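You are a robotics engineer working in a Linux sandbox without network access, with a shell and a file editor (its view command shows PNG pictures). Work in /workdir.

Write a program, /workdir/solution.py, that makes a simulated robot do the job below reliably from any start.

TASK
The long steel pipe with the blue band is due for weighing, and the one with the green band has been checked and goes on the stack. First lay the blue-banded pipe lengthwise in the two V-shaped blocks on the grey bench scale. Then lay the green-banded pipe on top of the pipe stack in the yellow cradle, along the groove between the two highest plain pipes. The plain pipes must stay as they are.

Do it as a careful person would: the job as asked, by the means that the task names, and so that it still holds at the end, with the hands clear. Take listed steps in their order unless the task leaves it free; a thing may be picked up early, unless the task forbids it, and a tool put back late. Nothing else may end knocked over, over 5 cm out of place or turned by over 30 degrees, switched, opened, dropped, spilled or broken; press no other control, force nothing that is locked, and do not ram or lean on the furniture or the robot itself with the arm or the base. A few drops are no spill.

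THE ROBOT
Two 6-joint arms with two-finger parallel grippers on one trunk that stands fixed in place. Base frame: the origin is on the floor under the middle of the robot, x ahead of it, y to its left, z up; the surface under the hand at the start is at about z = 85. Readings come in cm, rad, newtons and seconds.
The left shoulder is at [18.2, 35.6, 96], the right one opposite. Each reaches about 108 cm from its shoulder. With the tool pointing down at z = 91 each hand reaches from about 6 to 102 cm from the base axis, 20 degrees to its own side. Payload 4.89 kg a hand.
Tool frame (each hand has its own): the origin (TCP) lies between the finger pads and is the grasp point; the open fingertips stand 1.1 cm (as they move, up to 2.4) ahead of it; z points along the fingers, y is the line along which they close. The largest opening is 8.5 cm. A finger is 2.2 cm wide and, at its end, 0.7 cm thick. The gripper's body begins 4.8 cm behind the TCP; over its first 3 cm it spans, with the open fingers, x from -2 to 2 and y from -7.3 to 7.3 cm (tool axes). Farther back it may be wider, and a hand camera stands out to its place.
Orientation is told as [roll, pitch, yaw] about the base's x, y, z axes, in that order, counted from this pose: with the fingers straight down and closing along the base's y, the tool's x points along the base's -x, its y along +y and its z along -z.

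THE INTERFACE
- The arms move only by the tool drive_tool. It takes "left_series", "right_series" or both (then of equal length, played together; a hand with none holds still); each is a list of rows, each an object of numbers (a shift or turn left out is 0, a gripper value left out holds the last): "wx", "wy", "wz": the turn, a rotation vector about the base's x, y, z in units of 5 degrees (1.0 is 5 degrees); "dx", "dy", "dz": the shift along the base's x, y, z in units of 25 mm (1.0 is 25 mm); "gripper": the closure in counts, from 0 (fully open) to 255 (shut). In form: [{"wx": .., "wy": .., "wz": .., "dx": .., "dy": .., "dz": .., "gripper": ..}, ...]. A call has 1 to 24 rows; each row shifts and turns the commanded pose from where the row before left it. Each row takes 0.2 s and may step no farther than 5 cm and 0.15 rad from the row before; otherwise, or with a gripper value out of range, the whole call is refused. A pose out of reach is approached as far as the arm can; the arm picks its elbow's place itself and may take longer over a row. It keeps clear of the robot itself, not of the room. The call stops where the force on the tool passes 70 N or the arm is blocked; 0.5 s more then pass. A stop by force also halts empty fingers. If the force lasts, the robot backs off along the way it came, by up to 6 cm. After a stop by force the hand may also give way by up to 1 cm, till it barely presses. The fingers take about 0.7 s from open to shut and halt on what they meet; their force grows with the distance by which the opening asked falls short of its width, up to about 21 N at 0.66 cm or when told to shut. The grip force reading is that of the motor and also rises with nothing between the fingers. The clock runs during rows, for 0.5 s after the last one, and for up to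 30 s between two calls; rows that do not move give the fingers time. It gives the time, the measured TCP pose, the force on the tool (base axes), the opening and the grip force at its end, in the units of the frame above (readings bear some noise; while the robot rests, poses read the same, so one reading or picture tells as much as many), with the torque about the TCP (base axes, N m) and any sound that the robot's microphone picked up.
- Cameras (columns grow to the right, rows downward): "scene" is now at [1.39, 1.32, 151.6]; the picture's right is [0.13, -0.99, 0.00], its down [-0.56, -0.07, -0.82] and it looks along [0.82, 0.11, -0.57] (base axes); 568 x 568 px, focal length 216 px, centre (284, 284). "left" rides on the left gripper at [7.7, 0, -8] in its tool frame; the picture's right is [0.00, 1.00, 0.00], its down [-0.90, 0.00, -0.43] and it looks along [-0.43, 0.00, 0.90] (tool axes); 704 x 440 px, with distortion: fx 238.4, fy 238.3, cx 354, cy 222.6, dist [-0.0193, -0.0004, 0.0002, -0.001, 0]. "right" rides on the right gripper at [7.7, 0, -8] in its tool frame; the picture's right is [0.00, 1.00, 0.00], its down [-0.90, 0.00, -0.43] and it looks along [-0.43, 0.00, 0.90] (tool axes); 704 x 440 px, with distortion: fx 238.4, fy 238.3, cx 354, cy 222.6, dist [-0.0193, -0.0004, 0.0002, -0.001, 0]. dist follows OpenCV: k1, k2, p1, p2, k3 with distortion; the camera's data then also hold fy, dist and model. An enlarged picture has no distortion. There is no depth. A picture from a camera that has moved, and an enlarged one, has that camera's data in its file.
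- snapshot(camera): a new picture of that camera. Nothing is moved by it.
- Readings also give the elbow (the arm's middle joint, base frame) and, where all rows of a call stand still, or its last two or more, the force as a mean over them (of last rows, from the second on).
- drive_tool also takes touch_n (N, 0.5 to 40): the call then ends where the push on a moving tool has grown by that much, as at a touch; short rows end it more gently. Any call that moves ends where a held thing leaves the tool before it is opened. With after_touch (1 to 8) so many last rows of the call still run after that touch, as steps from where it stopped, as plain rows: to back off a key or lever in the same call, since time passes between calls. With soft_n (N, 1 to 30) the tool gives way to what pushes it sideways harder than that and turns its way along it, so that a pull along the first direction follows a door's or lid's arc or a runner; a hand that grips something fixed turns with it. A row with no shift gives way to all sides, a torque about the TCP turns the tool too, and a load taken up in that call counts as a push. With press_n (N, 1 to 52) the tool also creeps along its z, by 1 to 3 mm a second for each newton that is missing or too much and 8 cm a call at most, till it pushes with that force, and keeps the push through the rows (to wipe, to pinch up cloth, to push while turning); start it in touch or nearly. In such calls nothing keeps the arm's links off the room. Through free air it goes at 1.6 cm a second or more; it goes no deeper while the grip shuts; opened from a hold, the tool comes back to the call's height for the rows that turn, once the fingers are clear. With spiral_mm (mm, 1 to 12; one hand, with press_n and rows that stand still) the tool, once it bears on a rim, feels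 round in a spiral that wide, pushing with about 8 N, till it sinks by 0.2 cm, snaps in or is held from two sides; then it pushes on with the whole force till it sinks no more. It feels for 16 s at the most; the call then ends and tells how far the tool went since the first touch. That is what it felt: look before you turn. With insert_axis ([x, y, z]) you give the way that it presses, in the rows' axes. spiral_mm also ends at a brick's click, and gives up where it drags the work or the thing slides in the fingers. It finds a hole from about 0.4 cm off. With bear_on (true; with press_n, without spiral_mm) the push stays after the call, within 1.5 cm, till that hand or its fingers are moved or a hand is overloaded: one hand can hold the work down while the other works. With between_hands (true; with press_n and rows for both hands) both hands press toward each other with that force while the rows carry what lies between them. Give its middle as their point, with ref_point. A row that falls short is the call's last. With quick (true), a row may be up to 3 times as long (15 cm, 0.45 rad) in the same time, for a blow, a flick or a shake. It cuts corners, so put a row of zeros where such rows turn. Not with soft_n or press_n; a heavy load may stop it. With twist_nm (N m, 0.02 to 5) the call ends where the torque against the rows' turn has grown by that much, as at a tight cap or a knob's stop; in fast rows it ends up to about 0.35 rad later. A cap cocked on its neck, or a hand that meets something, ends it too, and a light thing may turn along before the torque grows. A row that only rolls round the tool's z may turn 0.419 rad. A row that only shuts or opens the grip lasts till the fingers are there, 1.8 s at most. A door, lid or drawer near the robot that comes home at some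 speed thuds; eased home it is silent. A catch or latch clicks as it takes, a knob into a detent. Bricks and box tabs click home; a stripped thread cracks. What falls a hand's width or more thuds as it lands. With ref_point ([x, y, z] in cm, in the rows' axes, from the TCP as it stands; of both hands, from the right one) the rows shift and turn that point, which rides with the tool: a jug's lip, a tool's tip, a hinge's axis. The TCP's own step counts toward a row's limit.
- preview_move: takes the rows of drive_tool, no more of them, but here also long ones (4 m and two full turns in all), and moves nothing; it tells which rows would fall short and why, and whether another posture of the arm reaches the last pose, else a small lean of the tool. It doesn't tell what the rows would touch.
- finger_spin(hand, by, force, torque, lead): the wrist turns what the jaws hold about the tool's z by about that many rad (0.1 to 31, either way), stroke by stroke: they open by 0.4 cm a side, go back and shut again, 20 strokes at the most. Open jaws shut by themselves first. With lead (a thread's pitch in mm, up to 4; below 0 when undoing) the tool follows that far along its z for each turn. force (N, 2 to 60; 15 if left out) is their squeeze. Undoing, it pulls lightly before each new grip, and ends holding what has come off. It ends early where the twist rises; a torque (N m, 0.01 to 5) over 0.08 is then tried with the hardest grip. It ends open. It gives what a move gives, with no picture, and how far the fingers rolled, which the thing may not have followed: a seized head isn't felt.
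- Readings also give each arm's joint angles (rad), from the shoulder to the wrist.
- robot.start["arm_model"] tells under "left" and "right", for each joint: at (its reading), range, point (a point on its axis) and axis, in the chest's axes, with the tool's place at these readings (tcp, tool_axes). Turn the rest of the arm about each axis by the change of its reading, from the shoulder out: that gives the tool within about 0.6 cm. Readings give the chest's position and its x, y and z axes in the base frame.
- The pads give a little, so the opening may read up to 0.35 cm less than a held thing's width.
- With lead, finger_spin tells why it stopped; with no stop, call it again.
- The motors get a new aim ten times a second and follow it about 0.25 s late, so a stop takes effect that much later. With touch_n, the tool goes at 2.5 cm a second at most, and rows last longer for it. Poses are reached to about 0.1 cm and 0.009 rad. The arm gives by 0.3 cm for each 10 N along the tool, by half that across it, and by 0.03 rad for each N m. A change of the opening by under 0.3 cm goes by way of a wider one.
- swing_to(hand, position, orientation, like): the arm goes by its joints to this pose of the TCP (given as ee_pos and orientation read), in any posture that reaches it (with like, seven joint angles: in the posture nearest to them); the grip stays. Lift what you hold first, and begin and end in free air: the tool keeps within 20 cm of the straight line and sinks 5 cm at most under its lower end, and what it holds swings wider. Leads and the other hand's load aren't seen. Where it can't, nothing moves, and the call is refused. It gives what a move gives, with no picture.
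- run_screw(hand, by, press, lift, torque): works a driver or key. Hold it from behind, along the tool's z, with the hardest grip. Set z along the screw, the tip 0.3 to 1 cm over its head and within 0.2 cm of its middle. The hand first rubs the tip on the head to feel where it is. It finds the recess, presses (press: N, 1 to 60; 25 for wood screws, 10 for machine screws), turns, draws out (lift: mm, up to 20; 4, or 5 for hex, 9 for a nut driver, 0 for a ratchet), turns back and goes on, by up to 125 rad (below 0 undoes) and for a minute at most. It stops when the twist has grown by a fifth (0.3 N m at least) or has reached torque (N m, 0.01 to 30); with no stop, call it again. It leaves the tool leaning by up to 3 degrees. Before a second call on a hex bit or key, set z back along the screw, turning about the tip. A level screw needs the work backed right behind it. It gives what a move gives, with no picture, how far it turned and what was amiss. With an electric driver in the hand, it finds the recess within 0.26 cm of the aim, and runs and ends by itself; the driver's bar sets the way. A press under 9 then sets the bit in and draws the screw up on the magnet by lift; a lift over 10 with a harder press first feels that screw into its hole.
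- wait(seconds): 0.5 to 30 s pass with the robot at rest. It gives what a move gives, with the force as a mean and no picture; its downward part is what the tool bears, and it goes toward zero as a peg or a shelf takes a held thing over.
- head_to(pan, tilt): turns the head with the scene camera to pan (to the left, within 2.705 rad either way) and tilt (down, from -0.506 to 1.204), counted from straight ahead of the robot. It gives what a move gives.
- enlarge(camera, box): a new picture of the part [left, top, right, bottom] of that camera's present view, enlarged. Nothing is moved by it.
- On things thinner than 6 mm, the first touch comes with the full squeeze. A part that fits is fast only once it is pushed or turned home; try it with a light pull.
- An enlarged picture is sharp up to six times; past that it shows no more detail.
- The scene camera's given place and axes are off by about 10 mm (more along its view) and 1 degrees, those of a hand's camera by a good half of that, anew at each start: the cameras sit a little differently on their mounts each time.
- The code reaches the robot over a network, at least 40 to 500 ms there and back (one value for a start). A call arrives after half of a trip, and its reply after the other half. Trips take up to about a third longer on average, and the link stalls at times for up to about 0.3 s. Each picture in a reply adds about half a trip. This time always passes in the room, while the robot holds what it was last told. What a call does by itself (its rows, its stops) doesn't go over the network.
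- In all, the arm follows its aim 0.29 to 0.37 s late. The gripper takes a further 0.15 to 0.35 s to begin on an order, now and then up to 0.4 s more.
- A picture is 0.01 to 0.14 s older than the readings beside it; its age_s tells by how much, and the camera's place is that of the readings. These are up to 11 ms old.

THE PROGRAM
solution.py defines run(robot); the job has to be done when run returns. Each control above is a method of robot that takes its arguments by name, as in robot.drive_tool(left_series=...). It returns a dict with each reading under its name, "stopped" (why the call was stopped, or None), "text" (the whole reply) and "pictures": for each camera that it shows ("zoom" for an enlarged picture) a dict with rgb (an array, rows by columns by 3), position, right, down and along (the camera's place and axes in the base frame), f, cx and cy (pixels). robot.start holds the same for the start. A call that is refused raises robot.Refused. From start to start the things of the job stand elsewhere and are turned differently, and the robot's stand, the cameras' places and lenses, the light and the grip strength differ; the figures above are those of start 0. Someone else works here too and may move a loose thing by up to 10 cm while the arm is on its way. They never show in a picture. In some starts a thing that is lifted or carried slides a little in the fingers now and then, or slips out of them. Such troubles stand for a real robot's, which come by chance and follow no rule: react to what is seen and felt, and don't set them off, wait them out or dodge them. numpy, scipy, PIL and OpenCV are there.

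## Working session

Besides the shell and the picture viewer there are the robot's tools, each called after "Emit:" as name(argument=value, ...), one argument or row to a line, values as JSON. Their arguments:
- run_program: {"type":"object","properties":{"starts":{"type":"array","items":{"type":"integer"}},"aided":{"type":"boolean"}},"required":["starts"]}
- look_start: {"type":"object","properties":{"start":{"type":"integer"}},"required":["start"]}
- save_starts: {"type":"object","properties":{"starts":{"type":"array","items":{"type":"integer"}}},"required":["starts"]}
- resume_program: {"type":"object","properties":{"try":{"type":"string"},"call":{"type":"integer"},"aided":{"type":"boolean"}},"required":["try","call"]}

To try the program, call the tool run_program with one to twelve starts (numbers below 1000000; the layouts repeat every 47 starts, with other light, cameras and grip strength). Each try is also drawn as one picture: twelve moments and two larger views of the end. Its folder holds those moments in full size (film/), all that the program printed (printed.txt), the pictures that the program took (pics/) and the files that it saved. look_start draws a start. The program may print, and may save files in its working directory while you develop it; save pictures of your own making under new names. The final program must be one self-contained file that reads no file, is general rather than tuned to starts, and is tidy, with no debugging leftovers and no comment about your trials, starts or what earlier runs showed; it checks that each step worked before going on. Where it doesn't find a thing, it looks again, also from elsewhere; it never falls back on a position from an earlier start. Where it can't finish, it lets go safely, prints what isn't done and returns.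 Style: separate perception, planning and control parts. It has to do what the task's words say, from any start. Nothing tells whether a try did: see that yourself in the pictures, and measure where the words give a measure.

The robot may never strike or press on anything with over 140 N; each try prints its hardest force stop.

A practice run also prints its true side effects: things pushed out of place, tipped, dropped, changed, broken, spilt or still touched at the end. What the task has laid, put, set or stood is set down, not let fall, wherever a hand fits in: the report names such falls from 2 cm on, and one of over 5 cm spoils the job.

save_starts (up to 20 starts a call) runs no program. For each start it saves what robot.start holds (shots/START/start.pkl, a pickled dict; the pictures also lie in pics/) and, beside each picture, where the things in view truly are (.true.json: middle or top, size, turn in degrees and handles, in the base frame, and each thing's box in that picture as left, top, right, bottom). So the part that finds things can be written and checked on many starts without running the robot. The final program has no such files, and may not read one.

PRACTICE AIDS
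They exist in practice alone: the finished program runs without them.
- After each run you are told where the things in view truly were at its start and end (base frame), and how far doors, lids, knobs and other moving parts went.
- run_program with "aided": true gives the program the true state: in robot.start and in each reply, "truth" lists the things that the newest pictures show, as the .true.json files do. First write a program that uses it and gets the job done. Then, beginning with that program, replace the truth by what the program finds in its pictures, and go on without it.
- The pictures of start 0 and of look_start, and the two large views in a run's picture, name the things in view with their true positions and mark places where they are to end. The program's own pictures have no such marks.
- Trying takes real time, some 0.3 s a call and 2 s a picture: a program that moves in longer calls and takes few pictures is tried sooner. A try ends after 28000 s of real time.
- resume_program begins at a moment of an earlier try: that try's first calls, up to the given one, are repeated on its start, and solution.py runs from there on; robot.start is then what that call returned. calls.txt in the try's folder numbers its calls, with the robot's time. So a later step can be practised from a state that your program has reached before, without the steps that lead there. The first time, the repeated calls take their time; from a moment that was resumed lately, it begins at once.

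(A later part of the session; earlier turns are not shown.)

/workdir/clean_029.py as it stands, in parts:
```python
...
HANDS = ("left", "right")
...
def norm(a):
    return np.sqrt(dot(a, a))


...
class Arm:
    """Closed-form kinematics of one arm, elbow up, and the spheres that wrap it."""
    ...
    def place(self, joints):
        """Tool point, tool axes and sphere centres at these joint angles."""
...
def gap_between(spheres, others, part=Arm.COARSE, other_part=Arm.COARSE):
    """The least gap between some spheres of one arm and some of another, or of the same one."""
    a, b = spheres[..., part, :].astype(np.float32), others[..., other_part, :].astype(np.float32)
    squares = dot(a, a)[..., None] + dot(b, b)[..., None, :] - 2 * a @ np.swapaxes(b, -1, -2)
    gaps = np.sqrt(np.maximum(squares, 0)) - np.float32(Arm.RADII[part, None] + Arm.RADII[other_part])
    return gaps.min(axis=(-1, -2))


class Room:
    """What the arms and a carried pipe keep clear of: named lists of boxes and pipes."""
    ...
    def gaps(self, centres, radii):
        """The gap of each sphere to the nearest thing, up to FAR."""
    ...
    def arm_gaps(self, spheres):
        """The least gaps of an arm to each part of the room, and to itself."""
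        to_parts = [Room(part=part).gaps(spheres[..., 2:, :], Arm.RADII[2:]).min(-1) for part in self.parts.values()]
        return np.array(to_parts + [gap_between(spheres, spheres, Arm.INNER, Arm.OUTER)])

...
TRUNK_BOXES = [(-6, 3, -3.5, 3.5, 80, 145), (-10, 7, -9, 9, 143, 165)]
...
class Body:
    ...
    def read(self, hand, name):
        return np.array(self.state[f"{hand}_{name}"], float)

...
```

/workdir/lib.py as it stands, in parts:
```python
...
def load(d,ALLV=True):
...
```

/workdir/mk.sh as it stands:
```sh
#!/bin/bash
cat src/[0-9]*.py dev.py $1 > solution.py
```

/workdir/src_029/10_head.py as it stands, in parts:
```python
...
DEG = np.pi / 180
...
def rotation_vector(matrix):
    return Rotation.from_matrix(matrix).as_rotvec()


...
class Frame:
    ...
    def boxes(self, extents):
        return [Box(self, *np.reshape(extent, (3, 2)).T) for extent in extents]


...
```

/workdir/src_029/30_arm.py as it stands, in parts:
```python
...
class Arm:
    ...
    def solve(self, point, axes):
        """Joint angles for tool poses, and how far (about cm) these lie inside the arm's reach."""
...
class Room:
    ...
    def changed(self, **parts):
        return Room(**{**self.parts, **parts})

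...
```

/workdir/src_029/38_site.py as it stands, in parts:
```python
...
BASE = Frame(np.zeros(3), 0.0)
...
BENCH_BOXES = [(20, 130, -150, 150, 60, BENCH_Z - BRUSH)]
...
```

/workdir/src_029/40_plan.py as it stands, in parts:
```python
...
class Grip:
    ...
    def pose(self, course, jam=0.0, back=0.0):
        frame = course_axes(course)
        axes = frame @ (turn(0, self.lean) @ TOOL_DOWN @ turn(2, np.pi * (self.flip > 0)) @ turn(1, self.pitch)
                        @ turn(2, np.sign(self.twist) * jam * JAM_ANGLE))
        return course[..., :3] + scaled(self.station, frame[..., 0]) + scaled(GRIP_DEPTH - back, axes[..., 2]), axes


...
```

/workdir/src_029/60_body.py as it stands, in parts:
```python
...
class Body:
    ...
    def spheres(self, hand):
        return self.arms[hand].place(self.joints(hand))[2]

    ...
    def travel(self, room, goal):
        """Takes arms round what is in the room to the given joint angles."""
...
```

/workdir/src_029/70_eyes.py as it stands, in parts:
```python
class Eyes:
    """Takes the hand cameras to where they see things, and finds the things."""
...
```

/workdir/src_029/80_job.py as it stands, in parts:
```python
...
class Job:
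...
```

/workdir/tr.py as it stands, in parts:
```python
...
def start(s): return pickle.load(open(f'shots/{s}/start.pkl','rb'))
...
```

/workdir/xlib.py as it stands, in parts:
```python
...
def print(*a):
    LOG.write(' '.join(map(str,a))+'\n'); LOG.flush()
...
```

```bash
cd /workdir; cat > t12.py <<'E'
import pickle, numpy as np
exec(open('clean_029.py').read())
import glob
st=pickle.load(open(sorted(glob.glob('shots/*/start.pkl'))[0],'rb'))
arms={h:Arm(h,st) for h in HANDS}
L=np.delete([-0.901, -0.298, 0.0, 1.499, 1.201, 1.569, -0.906],2); R=np.delete([1.051, 0.284, 0.0, 1.541, 2.124, 2.028, -2.246],2)
a=arms['left'].place(L)[2]; pr=arms['right'].place(R); b=pr[2]; print(pr[0])
print(gap_between(a,b))
g=norm(a[:,None]-b[None])-Arm.RADII[:,None]-Arm.RADII[None]
for k in np.argsort(g.ravel())[:8]:
    i,j=divmod(k,g.shape[1]); print(i,j,g[i,j].round(1),a[i].round(1),b[j].round(1))
E
python t12.py; grep -l "OOR" runs/*/log.txt | wc -l; grep -h "OOR" runs/0[12][0-9]_*/log.txt | tail -20; cat src/40_plan.py
```

```text
[ 36.30546304  16.46988348 109.1543938 ]
4.88636
4 12 4.9 [  9.1  23.7 136.6] [ 23.9  16.2 129.9]
3 12 5.6 [ 11.6  26.9 123.2] [ 23.9  16.2 129.9]
4 11 8.0 [  9.1  23.7 136.6] [ 19.1   7.9 127. ]
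3 13 8.1 [ 11.6  26.9 123.2] [ 26.8  16.3 125. ]
3 11 8.7 [ 11.6  26.9 123.2] [ 19.1   7.9 127. ]
3 14 10.6 [ 11.6  26.9 123.2] [ 29.4  16.3 120.7]
4 13 11.0 [  9.1  23.7 136.6] [ 26.8  16.3 125. ]
2 18 12.5 [ 14.2  30.2 109.4] [ 32.3  21.7 115. ]
6
  518 leave L 46.9 23.1 89.2 F[0, 0, 0] T-0.0 o8.54 R 46.9 7.6 88.2 F[0, 0, -1] T-0.0 o8.51 | [47.0, 15.7, 88.8]  OOR
  502 leave L 79.9 39.0 117.9 F[0, 0, 1] T-0.0 o8.51 R 49.5 36.4 118.0 F[1, 0, -1] T0.0 o8.53 | [69.2, 40.0, 111.0]  OOR
  148 leave L 44.2 20.6 88.6 F[0, -1, 0] T-0.0 o8.52 R 44.6 -10.5 88.2 F[0, 1, 0] T0.0 o8.52 | [44.0, 8.7, 88.8]  OOR
  239 leave L 48.1 -46.0 90.1 F[0, 1, -1] T-0.0 o8.51 R 75.0 -49.9 95.7 F[0, 0, 0] T-0.0 o8.53 | [64.3, -48.4, 93.1]  OOR
  452 leave/lay_on_bench L 45.6 20.5 88.7 F[-1, 0, 0] T-0.0 o8.53 R 46.5 4.8 89.2 F[4, 0, -1] T0.1 o8.52 | [46.6, 11.2, 88.8]  OOR
  555 leave L 74.1 39.9 110.2 F[0, 0, 0] T0.0 o8.51 R 42.8 40.0 110.8 F[1, 0, 0] T-0.0 o8.52 | [62.1, 40.0, 111.0]  OOR


# ======================================================================================
# Planning: grips and the ways of a pipe
# ======================================================================================

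GRIP_DEPTH, JAM_ANGLE, STANDOFF = 0.9, 23 * DEG, 7.5
MARGINS = np.r_[np.full(11, 2.5), np.full(6, 1.2), np.full(8, 0.55)]
GRIP_BOUNDS = [(-19, 19), (-70 * DEG, 70 * DEG), (-3 * DEG, 7 * DEG), (-1, 1)]


def course_of(pipe):
    """A pipe pose as x, y, z, yaw, rise and roll."""
    return np.r_[pipe.centre, np.arctan2(pipe.axis[1], pipe.axis[0]), np.arcsin(pipe.axis[2]), 0]


def pipe_on(course):
    return Pipe(course[..., :3], heading(course[..., 3], course[..., 4]))


def course_axes(course):
    return turn(2, course[..., 3]) @ turn(1, -course[..., 4]) @ turn(0, course[..., 5])


@dataclass
class Grip:
    """Where a hand holds: its lean round the pipe, its pitch along it, its camera's side and its way of jamming."""
    station: float
    lean: float
    pitch: float
    flip: float
    twist: float

    def pose(self, course, jam=0.0, back=0.0):
        frame = course_axes(course)
        axes = frame @ (turn(0, self.lean) @ TOOL_DOWN @ turn(2, np.pi * (self.flip > 0)) @ turn(1, self.pitch)
                        @ turn(2, np.sign(self.twist) * jam * JAM_ANGLE))
        return course[..., :3] + scaled(self.station, frame[..., 0]) + scaled(GRIP_DEPTH - back, axes[..., 2]), axes


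@dataclass
class Move:
    """Grips, the corners of the pipe's course, and by how many cm they fall short of the safety margins."""
    grips: dict
    corners: np.ndarray
    faults: float

    def easy(self):
        return self.faults < 0.7

    def possible(self):
        return self.faults < 1.5


def handling_cost(arms, room, grips, course):
    """Faults and unease of taking a pipe at a course's first pose, leading it along and leaving it at the last."""
    stages = np.concatenate([course[:, [0, 0]], course, course[:, [-1, -1]]], axis=1)
    jam, back = np.r_[0, 0, np.ones(course.shape[1]), 0, 0], np.r_[STANDOFF, np.zeros(course.shape[1] + 2), STANDOFF]
    faults, unease, spheres = 0, 0, []
    for hand, grip in grips.items():
        joints, slack = arms[hand].solve(*grip.pose(stages, jam, back))
        spheres.append(arms[hand].place(joints)[2])
        gaps = room.gaps(spheres[-1][..., 2:, :], Arm.RADII[2:])
        faults += (shortfall(slack, 1.2).max(-1) + shortfall(gaps, MARGINS).max((-1, -2))
                   + shortfall(gap_between(spheres[-1], spheres[-1], Arm.INNER, Arm.OUTER), 0.5).max(-1)
                   + shortfall(1.2, np.abs(np.diff(joints, axis=1))).max((-1, -2)))
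        leans = grip.lean + course[..., 5]
        unease += (0.15 * shortfall(slack, 5).max(-1) + 0.5 * shortfall(gaps[:, [1, -2], 11:], 2.0).max(-1).sum(-1)
                   + 0.8 * (leans ** 2).max(-1) + 30 * grip.pitch[:, 0] ** 2)
    if len(spheres) == 2:
        between = gap_between(*spheres).min(-1)
        faults, unease = faults + shortfall(between, 0.8), unease + 0.15 * shortfall(between, 3)
    return faults, unease


def search(build, cost, bounds, size, rounds):
    """The move with the least faults, and among those the least uneasy one."""
    def total(rows):
        faults, unease = cost(rows)
        return 6 * faults + unease

    found = []
    for seed in range(3):
        found.append(minimise(total, *np.transpose(bounds), size, rounds, seed))
        best = min(found, key=lambda result: result[1])[0][None]
        faults = cost(best)[0][0]
        if faults < 0.1 or faults > 3 and seed > 0:
            break
    search.last = cost(best)
    grips, corners = build(best)
    return Move({hand: Grip(*(part.item() for part in astuple(grip))) for hand, grip in grips.items()}, corners[0], faults)


def first_sound(moves):
    """The first of some moves that has no faults, else the one with the least."""
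    seen = []
    for move in moves:
        if move.faults < 0.1:
            return move
        seen.append(move)
    return min(seen, key=lambda move: move.faults)


def plan_carry(arms, room, pipe, berth):
    """Both hands lift a pipe, whose axis points to the left hand, and lay it in a berth."""
    start = course_of(pipe)
    beside_berth = room.changed(**dict.fromkeys(["bench", berth.support], []))

    def build(rows):
        left, right, (twist, roll), choice, slant, (lift, drop), detour = np.split(rows.T, [4, 8, 10, 13, 15, 17])
        grips = {"left": Grip(*left[..., None], twist[:, None]), "right": Grip(*right[..., None], -twist[:, None])}
        goal = np.c_[berth.choose(*choice)[0], roll]
        goal[:, 3] = start[3] + wrap(goal[:, 3] - start[3])
        up = start + scaled(lift, vector(*slant, 1, 0, 0, 0))
        over = goal + scaled(drop, np.r_[UP, 0, 0, 0])
        via = (up + over) / 2 + np.insert(detour, 4, 0, axis=0).T
        return grips, np.stack(np.broadcast_arrays(start, up, via, over, goal), axis=1)

    def cost(rows):
        grips, corners = build(rows)
        way = polyline(corners, 6)
        faults, unease = handling_cost(arms, room, grips, way[:, np.r_[0, 1, 2:25:2]])
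        course = way[:, np.r_[0, 2, 6:19, 22, 24]]
        gaps = room.pipe_gaps(pipe_on(course))
        faults += shortfall(gaps[:, 2:-2], 2.1).max((-1, -2))
        for end, beside in ((0, 1), (-1, -2)):
            raised = course[:, beside, 2:3] - course[:, end, 2:3]
            faults += shortfall(gaps[:, beside], np.minimum(gaps[:, end], 1.0) - 0.1).max(-1)
            unease += 1.5 * shortfall(gaps[:, beside], np.minimum(gaps[:, end] + 0.5 * raised, 2)).max(-1)
        room_left = beside_berth.pipe_gaps(pipe_on(corners[:, -1])).min(-1)
        left, right = grips.values()
        share = (np.maximum(left.station, -right.station) / np.maximum(left.station - right.station, 1))[:, 0]
        faults += shortfall(room_left, 1.0) + 20 * shortfall(0.85, share)
        unease += (berth.choose(*rows.T[10:13])[1] + 8 * (share - 0.5) ** 2 + 0.8 * (left.lean - right.lean)[:, 0] ** 2
                   + 0.3 * shortfall(room_left, 3) + 0.2 * shortfall(gaps[:, 2:-2], 4).max((-1, -2))
                   + 0.003 * ((course[:, 2:-2, 2] - BENCH_Z) ** 2).mean(-1)
                   + 0.06 * (corners[..., 2].max(-1) - BENCH_Z) + np.abs(rows[:, 13:]) @ [0.3, 0.3, 0, 0, 0.02, 0.02, 0, 0.3, 0.3])
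        return faults, unease

    bounds = ([(0, 19.3)] + GRIP_BOUNDS[1:] + [(-19.3, 0)] + GRIP_BOUNDS[1:] + [(-1, 1), (-1.1, 1.1)] + berth.bounds
              + [(-0.7, 0.7), (-0.7, 0.7), (3, 18), (3, 18), (-25, 12), (-20, 20), (-8, 15), (-0.7, 0.7), (-0.4, 0.4)])
    return search(build, cost, bounds, 70, 260)


def plan_slide(arms, room, hand, corners, stations=(-19, 19), best_station=0):
    """One hand leads a pipe along a course on which it stays supported."""
    course = polyline(corners, 4)

    def build(rows):
        return {hand: Grip(*rows.T[..., None])}, corners[None]

    def cost(rows):
        faults, unease = handling_cost(arms, room, build(rows)[0], np.tile(course, (len(rows), 1, 1)))
        return faults, unease + 0.003 * (rows[:, 0] - best_station) ** 2

    return search(build, cost, [stations] + GRIP_BOUNDS[1:] + [(-1, 1)], 40, 30)


def plan_ramp(pipe, scale, home):
    """The course of a pipe that leans in the near V-block: level it, and push it over and into the far one."""
    def through_vee(centre_x, rise):
        axis = heading(scale.yaw, rise)
        return course_of(Pipe(scale.world([NEAR_VEE, 0, VEE_Z]) + (centre_x - NEAR_VEE) * axis, axis))

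    centre_x = NEAR_VEE + (pipe.centre - scale.world([NEAR_VEE, 0, VEE_Z])) @ pipe.axis
    return np.array([course_of(pipe), through_vee(centre_x, 0.07), through_vee(-9, 0.07), through_vee(-7, 0),
                     course_of(home)])


def plan_swing(arms, room, pipe, gauge):
    """The right hand raises the near end of a pipe that lies beyond the gauge, and brings it across the gauge's bed.

    The far end stays on the bench; it is turned on the spot or trailed, and never skids sideways.
    """
    start, foot = course_of(pipe), pipe.at(-PIPE_HALF)
    start[3] %= 2 * np.pi
    off_bench = room.changed(bench=[])

    def leaning(end, yaw, rise):
        x, y, _ = (end + PIPE_HALF * heading(yaw, rise)).T
        return vector(x, y, BENCH_Z + PIPE_RADIUS * np.cos(rise) + PIPE_HALF * np.sin(rise), yaw, rise, 0)

    def build(rows):
        x, yaw, rise = rows.T[5:]
        across = Pipe(gauge.world(vector(x, 0, BED_Z + PIPE_RADIUS)), heading(yaw))
        end = across.at(-PIPE_HALF)
        trail = np.arctan2((end - foot)[:, 1], (end - foot)[:, 0]) % (2 * np.pi)
        corners = ([start] + [leaning(foot, angle, rise) for angle in np.linspace(start[3], trail, 3)]
                   + [leaning(end, angle, rise) for angle in np.linspace(trail, yaw, 3)]
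                   + [leaning(end, yaw, 0.13), vector(*across.centre.T, yaw, 0, 0)])
        return {"right": Grip(*rows.T[:5, :, None])}, np.stack(np.broadcast_arrays(*corners), axis=1)

    def cost(rows):
        grips, corners = build(rows)
        faults, unease = handling_cost(arms, room, grips, corners)
        aloft = off_bench.pipe_gaps(pipe_on(polyline(corners[:, 1:-2], 2))).min((-1, -2))
        laid = off_bench.pipe_gaps(pipe_on(corners[:, -2:] + [0, 0, 1.5, 0, 0, 0])).min((-1, -2))
        return faults + shortfall(aloft, 1.5) + shortfall(laid, 1.2), unease + 2 * rows[:, 6] + 3 * rows[:, 7]

    bounds = [(15, 19)] + GRIP_BOUNDS[1:] + [(-1, 1), (2, 9), (95 * DEG, 130 * DEG), (0.2, 0.45)]
    return search(build, cost, bounds, 50, 80)
```

```bash
cd /workdir; cat src/65_hold.py
```

```text
class Hold:
    """One hand, or both, taking a pipe, leading it and leaving it."""

    def __init__(self, body, move):
        self.body, self.grips, self.corners = body, move.grips, move.corners.copy()
        self.torque = 2.9 if len(self.grips) == 2 else 1.8
        self.turned = dict.fromkeys(self.grips, 0.0)
        self.course, self.seats, self.passed = self.corners[0], {}, []

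    def standoff(self):
        return {hand: grip.pose(self.corners[0], back=STANDOFF) for hand, grip in self.grips.items()}

    def tool_z(self, hand):
        return self.body.pose(hand)[1][:, 2]

    def holders(self):
        return [hand for hand in self.grips if 6.5 < self.body.read(hand, "opening") and self.turned[hand]]

    def weight(self):
        return -sum(self.body.force(hand)[2] for hand in self.grips)

    def imbalance(self):
        """How far along the pipe its weight acts from where its centre is thought to be."""
        pipe = pipe_on(self.course)
        moment = sum(np.cross(self.body.pose(hand)[0] - pipe.centre, self.body.force(hand))
                     + 100 * self.body.read(hand, "wrist_torque") for hand in self.grips)
        return moment @ np.cross(UP, pipe.axis) / PIPE_WEIGHT

    # ---- taking ----

    def take(self):
        if not self.body.go_straight(self.standoff(), rest=2, gripper=0):
            raise Trouble("the hands did not get over the pipe")
        for hand in self.grips:
            self._straddle(hand)
        self.body.nudge(dict.fromkeys(self.grips, np.zeros(3)), count=5, gripper=255)
        if not all(6.9 < self.body.read(hand, "opening") < 8.2 for hand in self.grips):
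            raise Trouble("the jaws did not shut on the pipe")
        for _ in range(3):
            across = {hand: self.body.pose(hand)[1][:, 1] for hand in self.grips}
            pushes = {hand: self.body.force(hand) @ across[hand] for hand in self.grips}
            if max(map(abs, pushes.values())) < 4:
                break
            self.body.nudge({hand: 0.015 * pushes[hand] * across[hand] for hand in self.grips}, count=1, rest=2)
        self._anchor()
        self._twist(dict.fromkeys(self.grips, (14 + 2.2 * self.torque) * DEG), count=6)
        if not self._tighten(8):
            raise Trouble("the jaws did not jam on the pipe")

    def _straddle(self, hand):
        """Lowers the open hand till its palm touches, edging aside where a finger meets the pipe's flank."""
        body, before = self.body, np.inf
        seat, axes = self.grips[hand].pose(self.corners[0])
        for _ in range(7):
            left = (seat - body.pose(hand)[0]) @ axes[:, 2]
            strides = np.r_[np.full(int(max(left - 1.0, 0) / 0.5), 0.5), np.full(21, 0.17)]
            if body.send({hand: scaled(strides, np.r_[axes[:, 2], 0, 0, 0])}, touch_n=6):
                raise Trouble("the hand found no pipe")
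            left, sideways = (seat - body.pose(hand)[0]) @ axes[:, 2], body.force(hand) @ axes[:, 1]
            if left < 0.4 or left < 1.4 and abs(left - before) < 0.2:
                pressed = max(-body.force(hand) @ axes[:, 2], 0)
                body.nudge({hand: -(0.15 + 0.005 * pressed) * axes[:, 2]}, count=1, rest=2)
                return
            aside, before = 0.45 if left > 1.4 else 0.2, left
            body.nudge({hand: aside * np.sign(sideways) * axes[:, 1] - 0.4 * axes[:, 2]})
        raise Trouble("the fingers did not get round the pipe")

    def _anchor(self):
        """Takes the pipe's place from where the hands have found it, and notes where they sit on it."""
        start, points = self.corners[0], {hand: self.body.pose(hand)[0] for hand in self.grips}
        misses = [points[hand] + 0.15 * self.tool_z(hand) - grip.pose(start)[0] for hand, grip in self.grips.items()]
        stations = [grip.station for grip in self.grips.values()]
        slope = (misses[0] - misses[-1]) / (stations[0] - stations[-1]) if len(stations) == 2 else np.zeros(3)
        pipe = pipe_on(start)
        shift = course_of(Pipe(pipe.centre + misses[0] - stations[0] * slope, unit(pipe.axis + slope))) - start
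        shift[3] = wrap(shift[3])
        self.corners[:len(stations)] += shift
        self.seats = {hand: (point - start[:3]) @ course_axes(start) for hand, point in points.items()}

    def _twist(self, angles, count=1):
        turns = {hand: angle * np.sign(self.grips[hand].twist) * self.tool_z(hand) for hand, angle in angles.items()}
        self.body.nudge(turns=turns, count=count, rest=2)
        for hand, angle in angles.items():
            self.turned[hand] += angle

    def _jam(self, hand):
        return -np.sign(self.grips[hand].twist) * self.body.read(hand, "wrist_torque") @ self.tool_z(hand)

    def _tighten(self, tries):
        """Turns each hand on, or back, till its jaws jam with about the wanted torque."""
        for _ in range(tries):
            lacks = {hand: self.torque - self._jam(hand) for hand in self.grips}
            if all(-1.7 < lack < 0.7 for lack in lacks.values()):
                return True
            self._twist({hand: DEG * np.clip(lack * (1.6 if lack > 0 else 0.25), -1.5, 2.8) for hand, lack in lacks.items()})
        return False

    def _keep_tight(self):
        """Turns on only a hand whose jam is too slack for its load: near the fingertips, more would squeeze the pipe out."""
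        for _ in range(2):
            lacks = {hand: 0.8 + 0.037 * max(-self.body.force(hand)[2], 0) - self._jam(hand) for hand in self.holders()}
            angles = {hand: DEG * min(1.0 + 1.6 * lack, 2.8) for hand, lack in lacks.items() if lack > 0}
            if angles:
                self._twist(angles)

    # ---- leading ----

    def _poses(self, course):
        axes = course_axes(course)
        return {hand: (course[..., :3] + apply(axes, seat), axes) for hand, seat in self.seats.items()}

    def _misses(self, course):
        return {hand: point - self.body.pose(hand)[0] for hand, (point, _) in self._poses(course).items()}

    def _lead(self, there, speed, rest=0):
        """Leads the pipe on to a course.

        A jolt, as from a pipe that slides in the fingers, stops the arms and slackens the jam: they
        tighten it and go on. Two stops at one place mean that something is in the way.
        """
        stops = []
        while True:
            here = self.course
            ran = self.body.follow(lambda progress: self._poses(here + scaled(progress, there - here)), speed, 0.1, rest)
            way = np.linspace(here, there, 200)
            self.course = there if ran else way[np.argmin(sum(dot(miss, miss) for miss in self._misses(way).values()))]
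            self._keep_tight()
            if len(self.holders()) < len(self.grips):
                raise Trouble("the pipe slipped out of a hand")
            if ran:
                return
            if len(stops) > 3 or stops and norm(self.course[:3] - stops[-1]) < 3:
                raise Trouble("the pipe's way is blocked")
            stops.append(self.course[:3])
            self._meet(0.6)

    def _meet(self, within):
        """Makes up for the arms' sag, so that the pipe lies as planned."""
        axis = pipe_on(self.course).axis
        shifts = {hand: np.clip(miss - (miss @ axis) * axis, -1.5, 1.5) for hand, miss in self._misses(self.course).items()}
        if max(map(norm, shifts.values())) > within:
            self.body.nudge(shifts)

    @staticmethod
    def _raised(low, high, height):
        return low + (high - low) * min(height / (high[2] - low[2]), 1)

    def carry(self):
        """Takes up the weight straight upwards, tries it just off the pipe's rest, then brings the pipe to its berth."""
        self.body.nudge(dict.fromkeys(self.grips, 1.2 * UP), count=3)
        self.passed = [self.corners[0], self._raised(*self.corners[:2], 2.2)]
        self._lead(self.passed[-1], 0.8, rest=2)
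        log('  LIFT', self.weight(), self.imbalance())
        if abs(self.weight() - PIPE_WEIGHT) > 15 or abs(self.imbalance()) > 4:
            raise Trouble("the pipe does not hang as it should")
        self._meet(0.5)
        for corner in self.corners[1:-1]:
            if norm(corner[:3] - self.course[:3]) > 0.7:
                self._lead(corner, 3.5)
                self.passed.append(corner)
        self._lay(self.corners[-1])

    def _lay(self, berth):
        self._meet(0.4)
        self._lead(self._raised(berth, self.course, 1.8), 1.2, rest=2)
        if not self.settle(3.3):
            raise Trouble("the pipe found no support")
        self.course, self.passed = berth, []

    def slide(self):
        """Leads a pipe that stays on its rest, in short strides."""
        for corner in self.corners[1:]:
            for there in np.linspace(self.course, corner, int(norm(corner[:3] - self.course[:3]) / 5) + 2)[1:]:
                self._lead(there, 0.6, rest=2)
                self._tighten(2)
                if abs(sum(self.body.force(hand) for hand in self.grips) @ pipe_on(self.course).axis) > 42:
                    raise Trouble("the pipe sticks")
        way = unit(self.corners[-1, :3] - self.corners[-2, :3])
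        self.body.nudge({hand: np.clip(miss @ way + 0.2, 0, 1.5) * way for hand, miss in self._misses(self.course).items()}, rest=2)
        self.settle(1.5)

    # ---- leaving ----

    def settle(self, depth, stride=0.6):
        """Gives way to the forces, and sinks, till the pipe's rest has taken it over."""
        axis, hands = pipe_on(self.course).axis, self.holders()
        floors = {hand: self.body.pose(hand)[0][2] - depth for hand in hands}
        for _ in range(int(7 + depth / stride)):
            pushes = {hand: self.body.force(hand) - 0.6 * (self.body.force(hand) @ axis) * axis for hand in hands}
            if not hands or max(map(norm, pushes.values())) < 7 and self.weight() < 8:
                return True
            if any(self.body.pose(hand)[0][2] < floors[hand] for hand in hands):
                return False
            hanging = self.weight() > 20 * len(hands)
            gains = np.array([0.012, 0.012, 0.1 * stride if hanging else 0.04 * stride])
            self.body.nudge({hand: np.clip(gains * push, -stride, stride) for hand, push in pushes.items()}, count=1, rest=2)
        return self.weight() < 25

    def put_down(self):
        """Takes the pipe back the way it came if both hands hold it, else lowers it onto what is below."""
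        try:
            if self.passed and len(self.holders()) == 2:
                for corner in self.passed[:0:-1]:
                    self._lead(corner, 2.5)
                return self._lay(self.passed[0])
        except Trouble as trouble:
            print(f"Putting the pipe down where it is: {trouble}.")
        self.settle(26, 1.6)

    def leave(self):
        """Turns back, opens and draws the hands away."""
        if self.holders():
            self._twist({hand: -min(self.turned[hand], JAM_ANGLE + 3 * DEG) for hand in self.holders()}, count=4)
        self.body.nudge(dict.fromkeys(self.grips, np.zeros(3)), count=5, gripper=0)
        self.body.nudge({hand: -STANDOFF * self.tool_z(hand) for hand in self.grips}, count=7, rest=2)
```

```bash
cd /workdir; cat > e7.py <<'E'

def run(robot):
    import re, pickle
    job=Job(robot); b=job.body; arms=b.arms; rng=np.random.default_rng(1); out=[]
    b.travel(Eyes.BLIND_ROOM, dict.fromkeys(HANDS, Eyes.PARKED))
    for home in ([0.75,0.284,1.35,1.9,2.0,-2.246],[0.7,0.2,1.3,1.2,1.57,0.5]):
        b.travel(Eyes.BLIND_ROOM.changed(bench=BASE.boxes(BENCH_BOXES)), {'right':np.array(home)})
        p,ax=b.pose('right'); L=b.spheres('left'); n=0
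        while n<70:
            q=np.array(home)+rng.uniform(-1,1,6)*[0.7,0.5,0.6,0.7,0.7,0.5]
            P,A,S=arms['right'].place(q)
            g=gap_between(L,S)
            if not -2<g<9 or P[2]<95 or arms['right'].solve(P,A)[1]<2 or gap_between(S,S,Arm.INNER,Arm.OUTER)<3: continue
            n+=1
            row=dict(zip(("dx","dy","dz","wx","wy","wz"),(np.r_[(P-p)/2.5,rotation_vector(A@ax.T)/5/DEG]).tolist()))
            t=robot.preview_move(right_series=[row])['text']
            out.append((q,L,S,g,t))
    pickle.dump(out,open('guard.pkl','wb'))
E
./mk.sh e7.py
```

```text
(no output)
```

Emit:
run_program(
  starts=[508],
  aided=true,
)

```text
start 508: the program ran to its end; ended at 38 s after 145 calls; force stops 0; side effects: none; picture: runs/033_start508/film.png
truly, at the start (base frame, cm): blue-marked steel pipe middle [75.8, 50.0, 110.9], turned -90.0 degrees; scale cradle top [87.5, -40.5, 92.3], turned -90.0 degrees; green-marked steel pipe middle [77.9, -20.0, 94.4], turned 90.0 degrees; pipe stack top top [76.0, 50.0, 107.1], turned -90.0 degrees; gauge anvil middle [52.0, -20.0, 93.0], slid to -0.0 (shut 0.0, open 6.2)
truly, at the end (base frame, cm): blue-marked steel pipe middle [75.8, 50.0, 110.9], turned -90.0 degrees; scale cradle top [87.5, -40.5, 92.3], turned -90.0 degrees; green-marked steel pipe middle [77.9, -20.0, 94.4], turned 90.0 degrees; gauge anvil middle [52.0, -20.0, 93.0], slid to -0.0 (shut 0.0, open 6.2)
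truly, parts that move: gauge anvil slides from 0 (shut) to 62 (open) mm: -0 at the start, -0 to -0 on the way, -0 at the end
```

```bash
cd /workdir; cp clean_029.py solution.py; cat > t13.py <<'E'
import pickle, glob, numpy as np
exec(open('clean_029.py').read())
out=pickle.load(open(sorted(glob.glob('runs/*/guard.pkl'))[-1],'rb'))
print(out[0][4][:600])
for q,L,S,g,t in sorted(out,key=lambda o:o[3]):
    G=norm(L[:,None]-S[None])-Arm.RADII[:,None]-Arm.RADII[None]; i,j=divmod(G.argmin(),G.shape[1])
    print('%.1f(%d,%d)%s'%(g,i,j,'X' if 'other arm' in t else '?' if 'short' in t and 'would' in t else ''),end=' ')
E
python t13.py
```

```text
every row is in reach
-1.9(4,18)X -1.6(4,20)X -1.5(4,26)X -1.4(4,13)X -1.4(4,12)X -1.3(3,12)X -1.2(4,12)X -1.0(4,12)X -0.9(4,12)X -0.8(3,11)X -0.8(3,12)X -0.8(4,26)X -0.6(3,12)X -0.5(4,12)X -0.3(4,12)X -0.3(4,12)X -0.3(3,11)X -0.2(4,19)X 0.0(4,19)X 0.1(4,20)X 0.1(4,12)X 0.4(4,24)X 0.5(4,20)X 0.5(4,11) 0.6(3,12)X 0.7(4,20)X 0.7(3,12) 0.9(4,12)? 1.0(4,11)X 1.3(4,11) 1.4(2,12) 1.4(3,12)X 1.5(2,12) 1.6(4,11) 1.7(4,16)X 1.8(4,17)? 1.8(4,26)X 1.9(4,19)X 1.9(4,16) 1.9(3,11) 2.0(4,12) 2.1(3,12)X 2.2(2,16)X 2.3(4,12) 2.4(3,18) 2.4(4,18)X 2.5(4,16)X 2.6(4,12)? 2.8(3,12)X 2.9(3,20)X 2.9(4,23)? 3.0(4,23)X 3.1(4,14)X 3.1(4,11) 3.2(3,11)? 3.3(2,12) 3.3(3,12)X 3.4(2,17) 3.5(4,18)X 3.7(4,12)X 3.8(3,11) 3.9(4,11) 4.0(2,12) 4.0(3,11) 4.0(4,12) 4.1(4,25)X 4.2(4,17) 4.2(3,18)? 4.2(3,12) 4.3(2,12) 4.3(4,11) 4.4(3,11) 4.5(3,20) 4.5(3,12) 4.5(3,10) 4.6(3,12)X 4.7(4,12) 4.8(4,16)X 4.8(3,12) 4.9(4,13)? 4.9(3,12)? 4.9(3,12)X 4.9(3,12) 5.0(3,12) 5.0(4,12) 5.1(4,25)X 5.2(4,12) 5.2(3,16) 5.3(4,12) 5.3(2,12) 5.3(4,12) 5.5(2,12) 5.7(2,20) 5.7(4,19)? 5.8(4,19)? 5.9(3,11) 5.9(2,16) 6.0(4,12) 6.0(2,11) 6.1(3,11) 6.2(4,11) 6.3(4,24)X 6.4(2,17) 6.6(4,11) 6.7(4,11) 6.9(4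,12) 6.9(4,25)X 7.0(4,12)? 7.2(3,12) 7.2(3,11) 7.5(4,11) 7.5(4,12) 7.5(3,12) 7.7(4,11) 7.8(3,16) 7.8(2,12) 7.8(4,11) 8.0(4,12) 8.1(4,12) 8.1(4,12) 8.2(2,11) 8.2(4,23)X 8.2(3,12) 8.2(4,12) 8.2(4,17) 8.3(2,11)? 8.3(1,19) 8.4(3,11) 8.4(4,12)? 8.4(3,16) 8.5(4,18) 8.5(4,13)? 8.5(3,20) 8.6(4,11) 8.6(3,16) 8.6(4,16) 8.8(4,18) 8.9(3,12) 8.9(4,12) 9.0(4,23)? 
```

```bash
cd /workdir; cat > t13.py <<'E'
import pickle, glob, numpy as np
exec(open('clean_029.py').read())
out=pickle.load(open(sorted(glob.glob('runs/*/guard.pkl'))[-1],'rb'))
for q,L,S,g,t in sorted(out,key=lambda o:o[3]):
    if 'other arm' not in t and 'short' in t: print('%.1f'%g, Eyes.BLIND_ROOM.arm_gaps(S)[[0,2]].round(1), S[12].round(), t[:150])
print()
for q,L,S,g,t in out:
    if 'other arm' in t and g>4: print('%.1f'%g, t[:250])
print(sorted(round(float(Eyes.BLIND_ROOM.arm_gaps(S)[0]),1) for q,L,S,g,t in out if 'every row' in t)[:20])
E
python t13.py
```

```text
0.9 [ 6.  26.2] [ 21.  17. 133.] right hand would fall short: row 1 (row 1: the arm would meet the robot's body; short by 3.1 cm and 0.175 rad; no clear posture reaches the last pose 
1.8 [-10.8  26.2] [  4.  14. 157.] right hand would fall short: row 1 (row 1: the arm would meet the robot's body; short by 4.4 cm and 0.157 rad; no clear posture reaches the last pose 
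2.6 [-1.4 26.2] [ 15.  17. 149.] right hand would fall short: row 1 (row 1: the arm would meet the robot's body; short by 1.0 cm and 0.017 rad; no clear posture reaches the last pose 
2.9 [-8.1 26.2] [  0.  -3. 145.] right hand would fall short: row 1 (row 1: the arm would meet the robot's body; short by 2.6 cm and 0.052 rad; no clear posture reaches the last pose 
3.2 [ 6.  26.2] [ 25.  24. 131.] right hand would fall short: row 1 (row 1: the arm would meet the robot's body; short by 1.7 cm and 0.07 rad; no clear posture reaches the last pose f
4.2 [-8.8 26.2] [ -1.   9. 131.] right hand would fall short: row 1 (row 1: the arm would meet the robot's body; short by 0.8 cm and 0.017 rad; no clear posture reaches the last pose 
4.9 [-9.6 19.9] [  2.  14. 150.] right hand would fall short: row 1 (row 1: the arm would meet the robot's body; short by 5.2 cm and 0.175 rad; no clear posture reaches the last pose 
4.9 [ 5.  26.2] [ 18.  11. 124.] right hand would fall short: row 1 (row 1: the arm would meet the robot's body; short by 0.9 cm and 0.052 rad; no clear posture reaches the last pose 
5.7 [-10.4  26.2] [  3.   8. 161.] right hand would fall short: row 1 (row 1: the arm would meet the robot's body; short by 7.6 cm and 0.175 rad; no clear posture reaches the last pose 
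5.8 [-9.2 26.2] [  4.   3. 154.] right hand would fall short: row 1 (row 1: the arm would meet the robot's body; short by 4.6 cm and 0.07 rad; no clear posture reaches the last pose f
7.0 [-9.1 26.2] [  6.   5. 144.] right hand would fall short: row 1 (row 1: the arm would meet the robot's body; short by 5.0 cm and 0.052 rad; no clear posture reaches the last pose 
8.3 [ 3.2 26.2] [ 35.  26. 108.] right hand would fall short: row 1 (row 1: the arm would meet the robot's body; short by 3.1 cm and 0.122 rad; no clear posture reaches the last pose 
8.4 [-7.8 26.2] [  2.   7. 125.] right hand would fall short: row 1 (row 1: the arm would meet the robot's body; short by 8.3 cm and 0.087 rad; no clear posture reaches the last pose 
8.5 [-10.9  26.2] [  4.   7. 149.] right hand would fall short: row 1 (row 1: the arm would meet the robot's body; short by 4.1 cm and 0.07 rad; no clear posture reaches the last pose f
9.0 [-7.4 26.2] [  6.  -2. 163.] right hand would fall short: row 1 (row 1: the arm would meet the robot's body; short by 6.3 cm and 0.087 rad; no clear posture reaches the last pose 

5.1 right hand would fall short: row 1 (row 1: the arm would meet the other arm; short by 19.1 cm and 0.227 rad; no clear posture reaches the last pose from here; it does with the tool turned by [-0.14, 0.489, 0.087] rad about the base axes)
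4.1 right hand would fall short: row 1 (row 1: the arm would meet the other arm; short by 19.3 cm and 0.367 rad; no clear posture reaches the last pose from here; it does with the tool turned by [-0.122, 0.209, 0.087] rad about the base axes)
6.9 right hand would fall short: row 1 (row 1: the arm would meet the other arm; short by 17.8 cm and 0.489 rad; no clear posture reaches the last pose from here; it does with the tool turned by [-0.035, 0.192, 0.175] rad about the base axes)
6.3 right hand would fall short: row 1 (row 1: the arm would meet the other arm; short by 9.9 cm and 0.279 rad; no clear posture reaches the last pose from here; it does with the tool turned by [-0.192, 0.14, 0.105] rad about the base axes)
8.2 right hand would fall short: row 1 (row 1: the arm would meet the other arm; short by 27.6 cm and 0.576 rad; no clear posture reaches the last pose from here)
4.9 right hand would fall short: row 1 (row 1: the arm would meet the other arm; short by 10.2 cm and 0.384 rad; another posture of the arm reaches the last pose)
4.6 right hand would fall short: row 1 (row 1: the arm would meet the other arm; short by 1.2 cm and 0.035 rad; no clear posture reaches the last pose from here; it does with the tool turned by [-0.244, -0.035, 0.07] rad about the base axes)
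4.8 right hand would fall short: row 1 (row 1: the arm would meet the other arm; short by 18.9 cm and 0.593 rad; another posture of the arm reaches the last pose)
[-6.0, -5.8, -5.8, -5.6, -5.0, -4.8, -4.5, -4.4, -4.0, -3.5, -2.9, -2.3, -1.9, -1.4, -1.2, -1.1, -0.9, -0.8, -0.4, -0.3]
```

```bash
cd /workdir; cat > t13.py <<'E'
import pickle, glob, numpy as np
exec(open('clean_029.py').read())
np.set_printoptions(suppress=True,linewidth=150)
out=pickle.load(open(sorted(glob.glob('runs/*/guard.pkl'))[-1],'rb'))
st=pickle.load(open(sorted(glob.glob('shots/*/start.pkl'))[0],'rb')); a=Arm('right',st); print(a.low,a.high,a.base)
T=Room(t=BASE.boxes(TRUNK_BOXES))
for k,(q,L,S,g,t) in enumerate(out):
    G=T.gaps(S,Arm.RADII)
    if "robot's body" in t and G[2:].min()>-3: print(k,'%.1f'%g,q.round(2),G.argmin(),G.min().round(1),'elbow',S[4].round(),S[5].round(),'tip',S[-1].round())
print('ok')
for k,(q,L,S,g,t) in enumerate(out):
    G=T.gaps(S,Arm.RADII)
    if "every row" in t and G[2:].min()<-2: print(k,q.round(2),G.argmin(),G.min().round(1),S[G.argmin()].round())
E
python t13.py
```

```text
[-2.96706 -1.65806  0.03491 -1.15192 -2.96706 -3.05433] [2.96706 1.95477 2.86234 4.76475 2.96706 3.05433] [  5.98 -41.99  96.02]
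8 2.6 [ 1.19  0.25  1.08  1.6   2.63 -1.78] 11 -1.4 elbow [ -3. -27. 137.] [ 10. -32. 137.] tip [ 36.   7. 138.]
19 4.9 [ 1.1   0.14  1.66  1.27  2.63 -2.54] 11 5.0 elbow [ -4. -30. 138.] [  9. -37. 138.] tip [ 36.  -5. 118.]
23 0.9 [ 1.1   0.24  1.42  1.65  2.68 -2.36] 0 6.0 elbow [ -2. -27. 137.] [ 11. -33. 137.] tip [ 41.   4. 126.]
32 3.2 [ 1.09  0.46  1.29  2.11  2.62 -1.9 ] 0 6.0 elbow [  2. -19. 134.] [ 15. -25. 134.] tip [ 45.  13. 119.]
61 8.3 [ 0.98  0.76  1.37  2.35  2.66 -2.67] 4 3.2 elbow [ 11. -10. 127.] [ 22. -18. 127.] tip [ 55.  12. 100.]
ok
0 [ 1.21 -0.15  1.74  1.43  1.83 -2.43] 11 -2.3 [  5.  -7. 137.]
5 [ 1.4   0.24  1.75  1.28  1.84 -2.19] 11 -4.0 [  0.   5. 121.]
13 [ 1.3   0.06  1.93  1.75  2.   -2.57] 11 -5.8 [  3.  -2. 123.]
30 [ 1.25 -0.14  1.63  1.28  2.01 -2.12] 11 -4.5 [  4.  -6. 141.]
39 [ 1.18 -0.02  1.26  1.75  2.1  -2.11] 11 -5.8 [  7.  -4. 151.]
46 [ 1.36  0.33  1.94  2.2   2.45 -1.93] 11 -6.0 [  2.   4. 111.]
71 [1.18 0.05 1.84 1.17 1.4  0.32] 19 -4.8 [ -1.  -1. 104.]
72 [ 1.15 -0.13  1.62  1.54  2.14  0.45] 11 -4.4 [  7.  -6. 141.]
93 [ 1.12 -0.1   1.61  1.08  2.14  0.15] 11 -2.9 [  9.  -5. 141.]
103 [ 1.04 -0.26  1.71  1.51  0.93  0.7 ] 16 -5.6 [ -1.  -0. 133.]
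125 [1.38 0.51 1.56 0.6  1.96 0.61] 16 -3.5 [  2.  -1. 109.]
133 [1.2  0.05 1.22 0.58 1.89 0.56] 11 -5.0 [  8.  -0. 150.]
```

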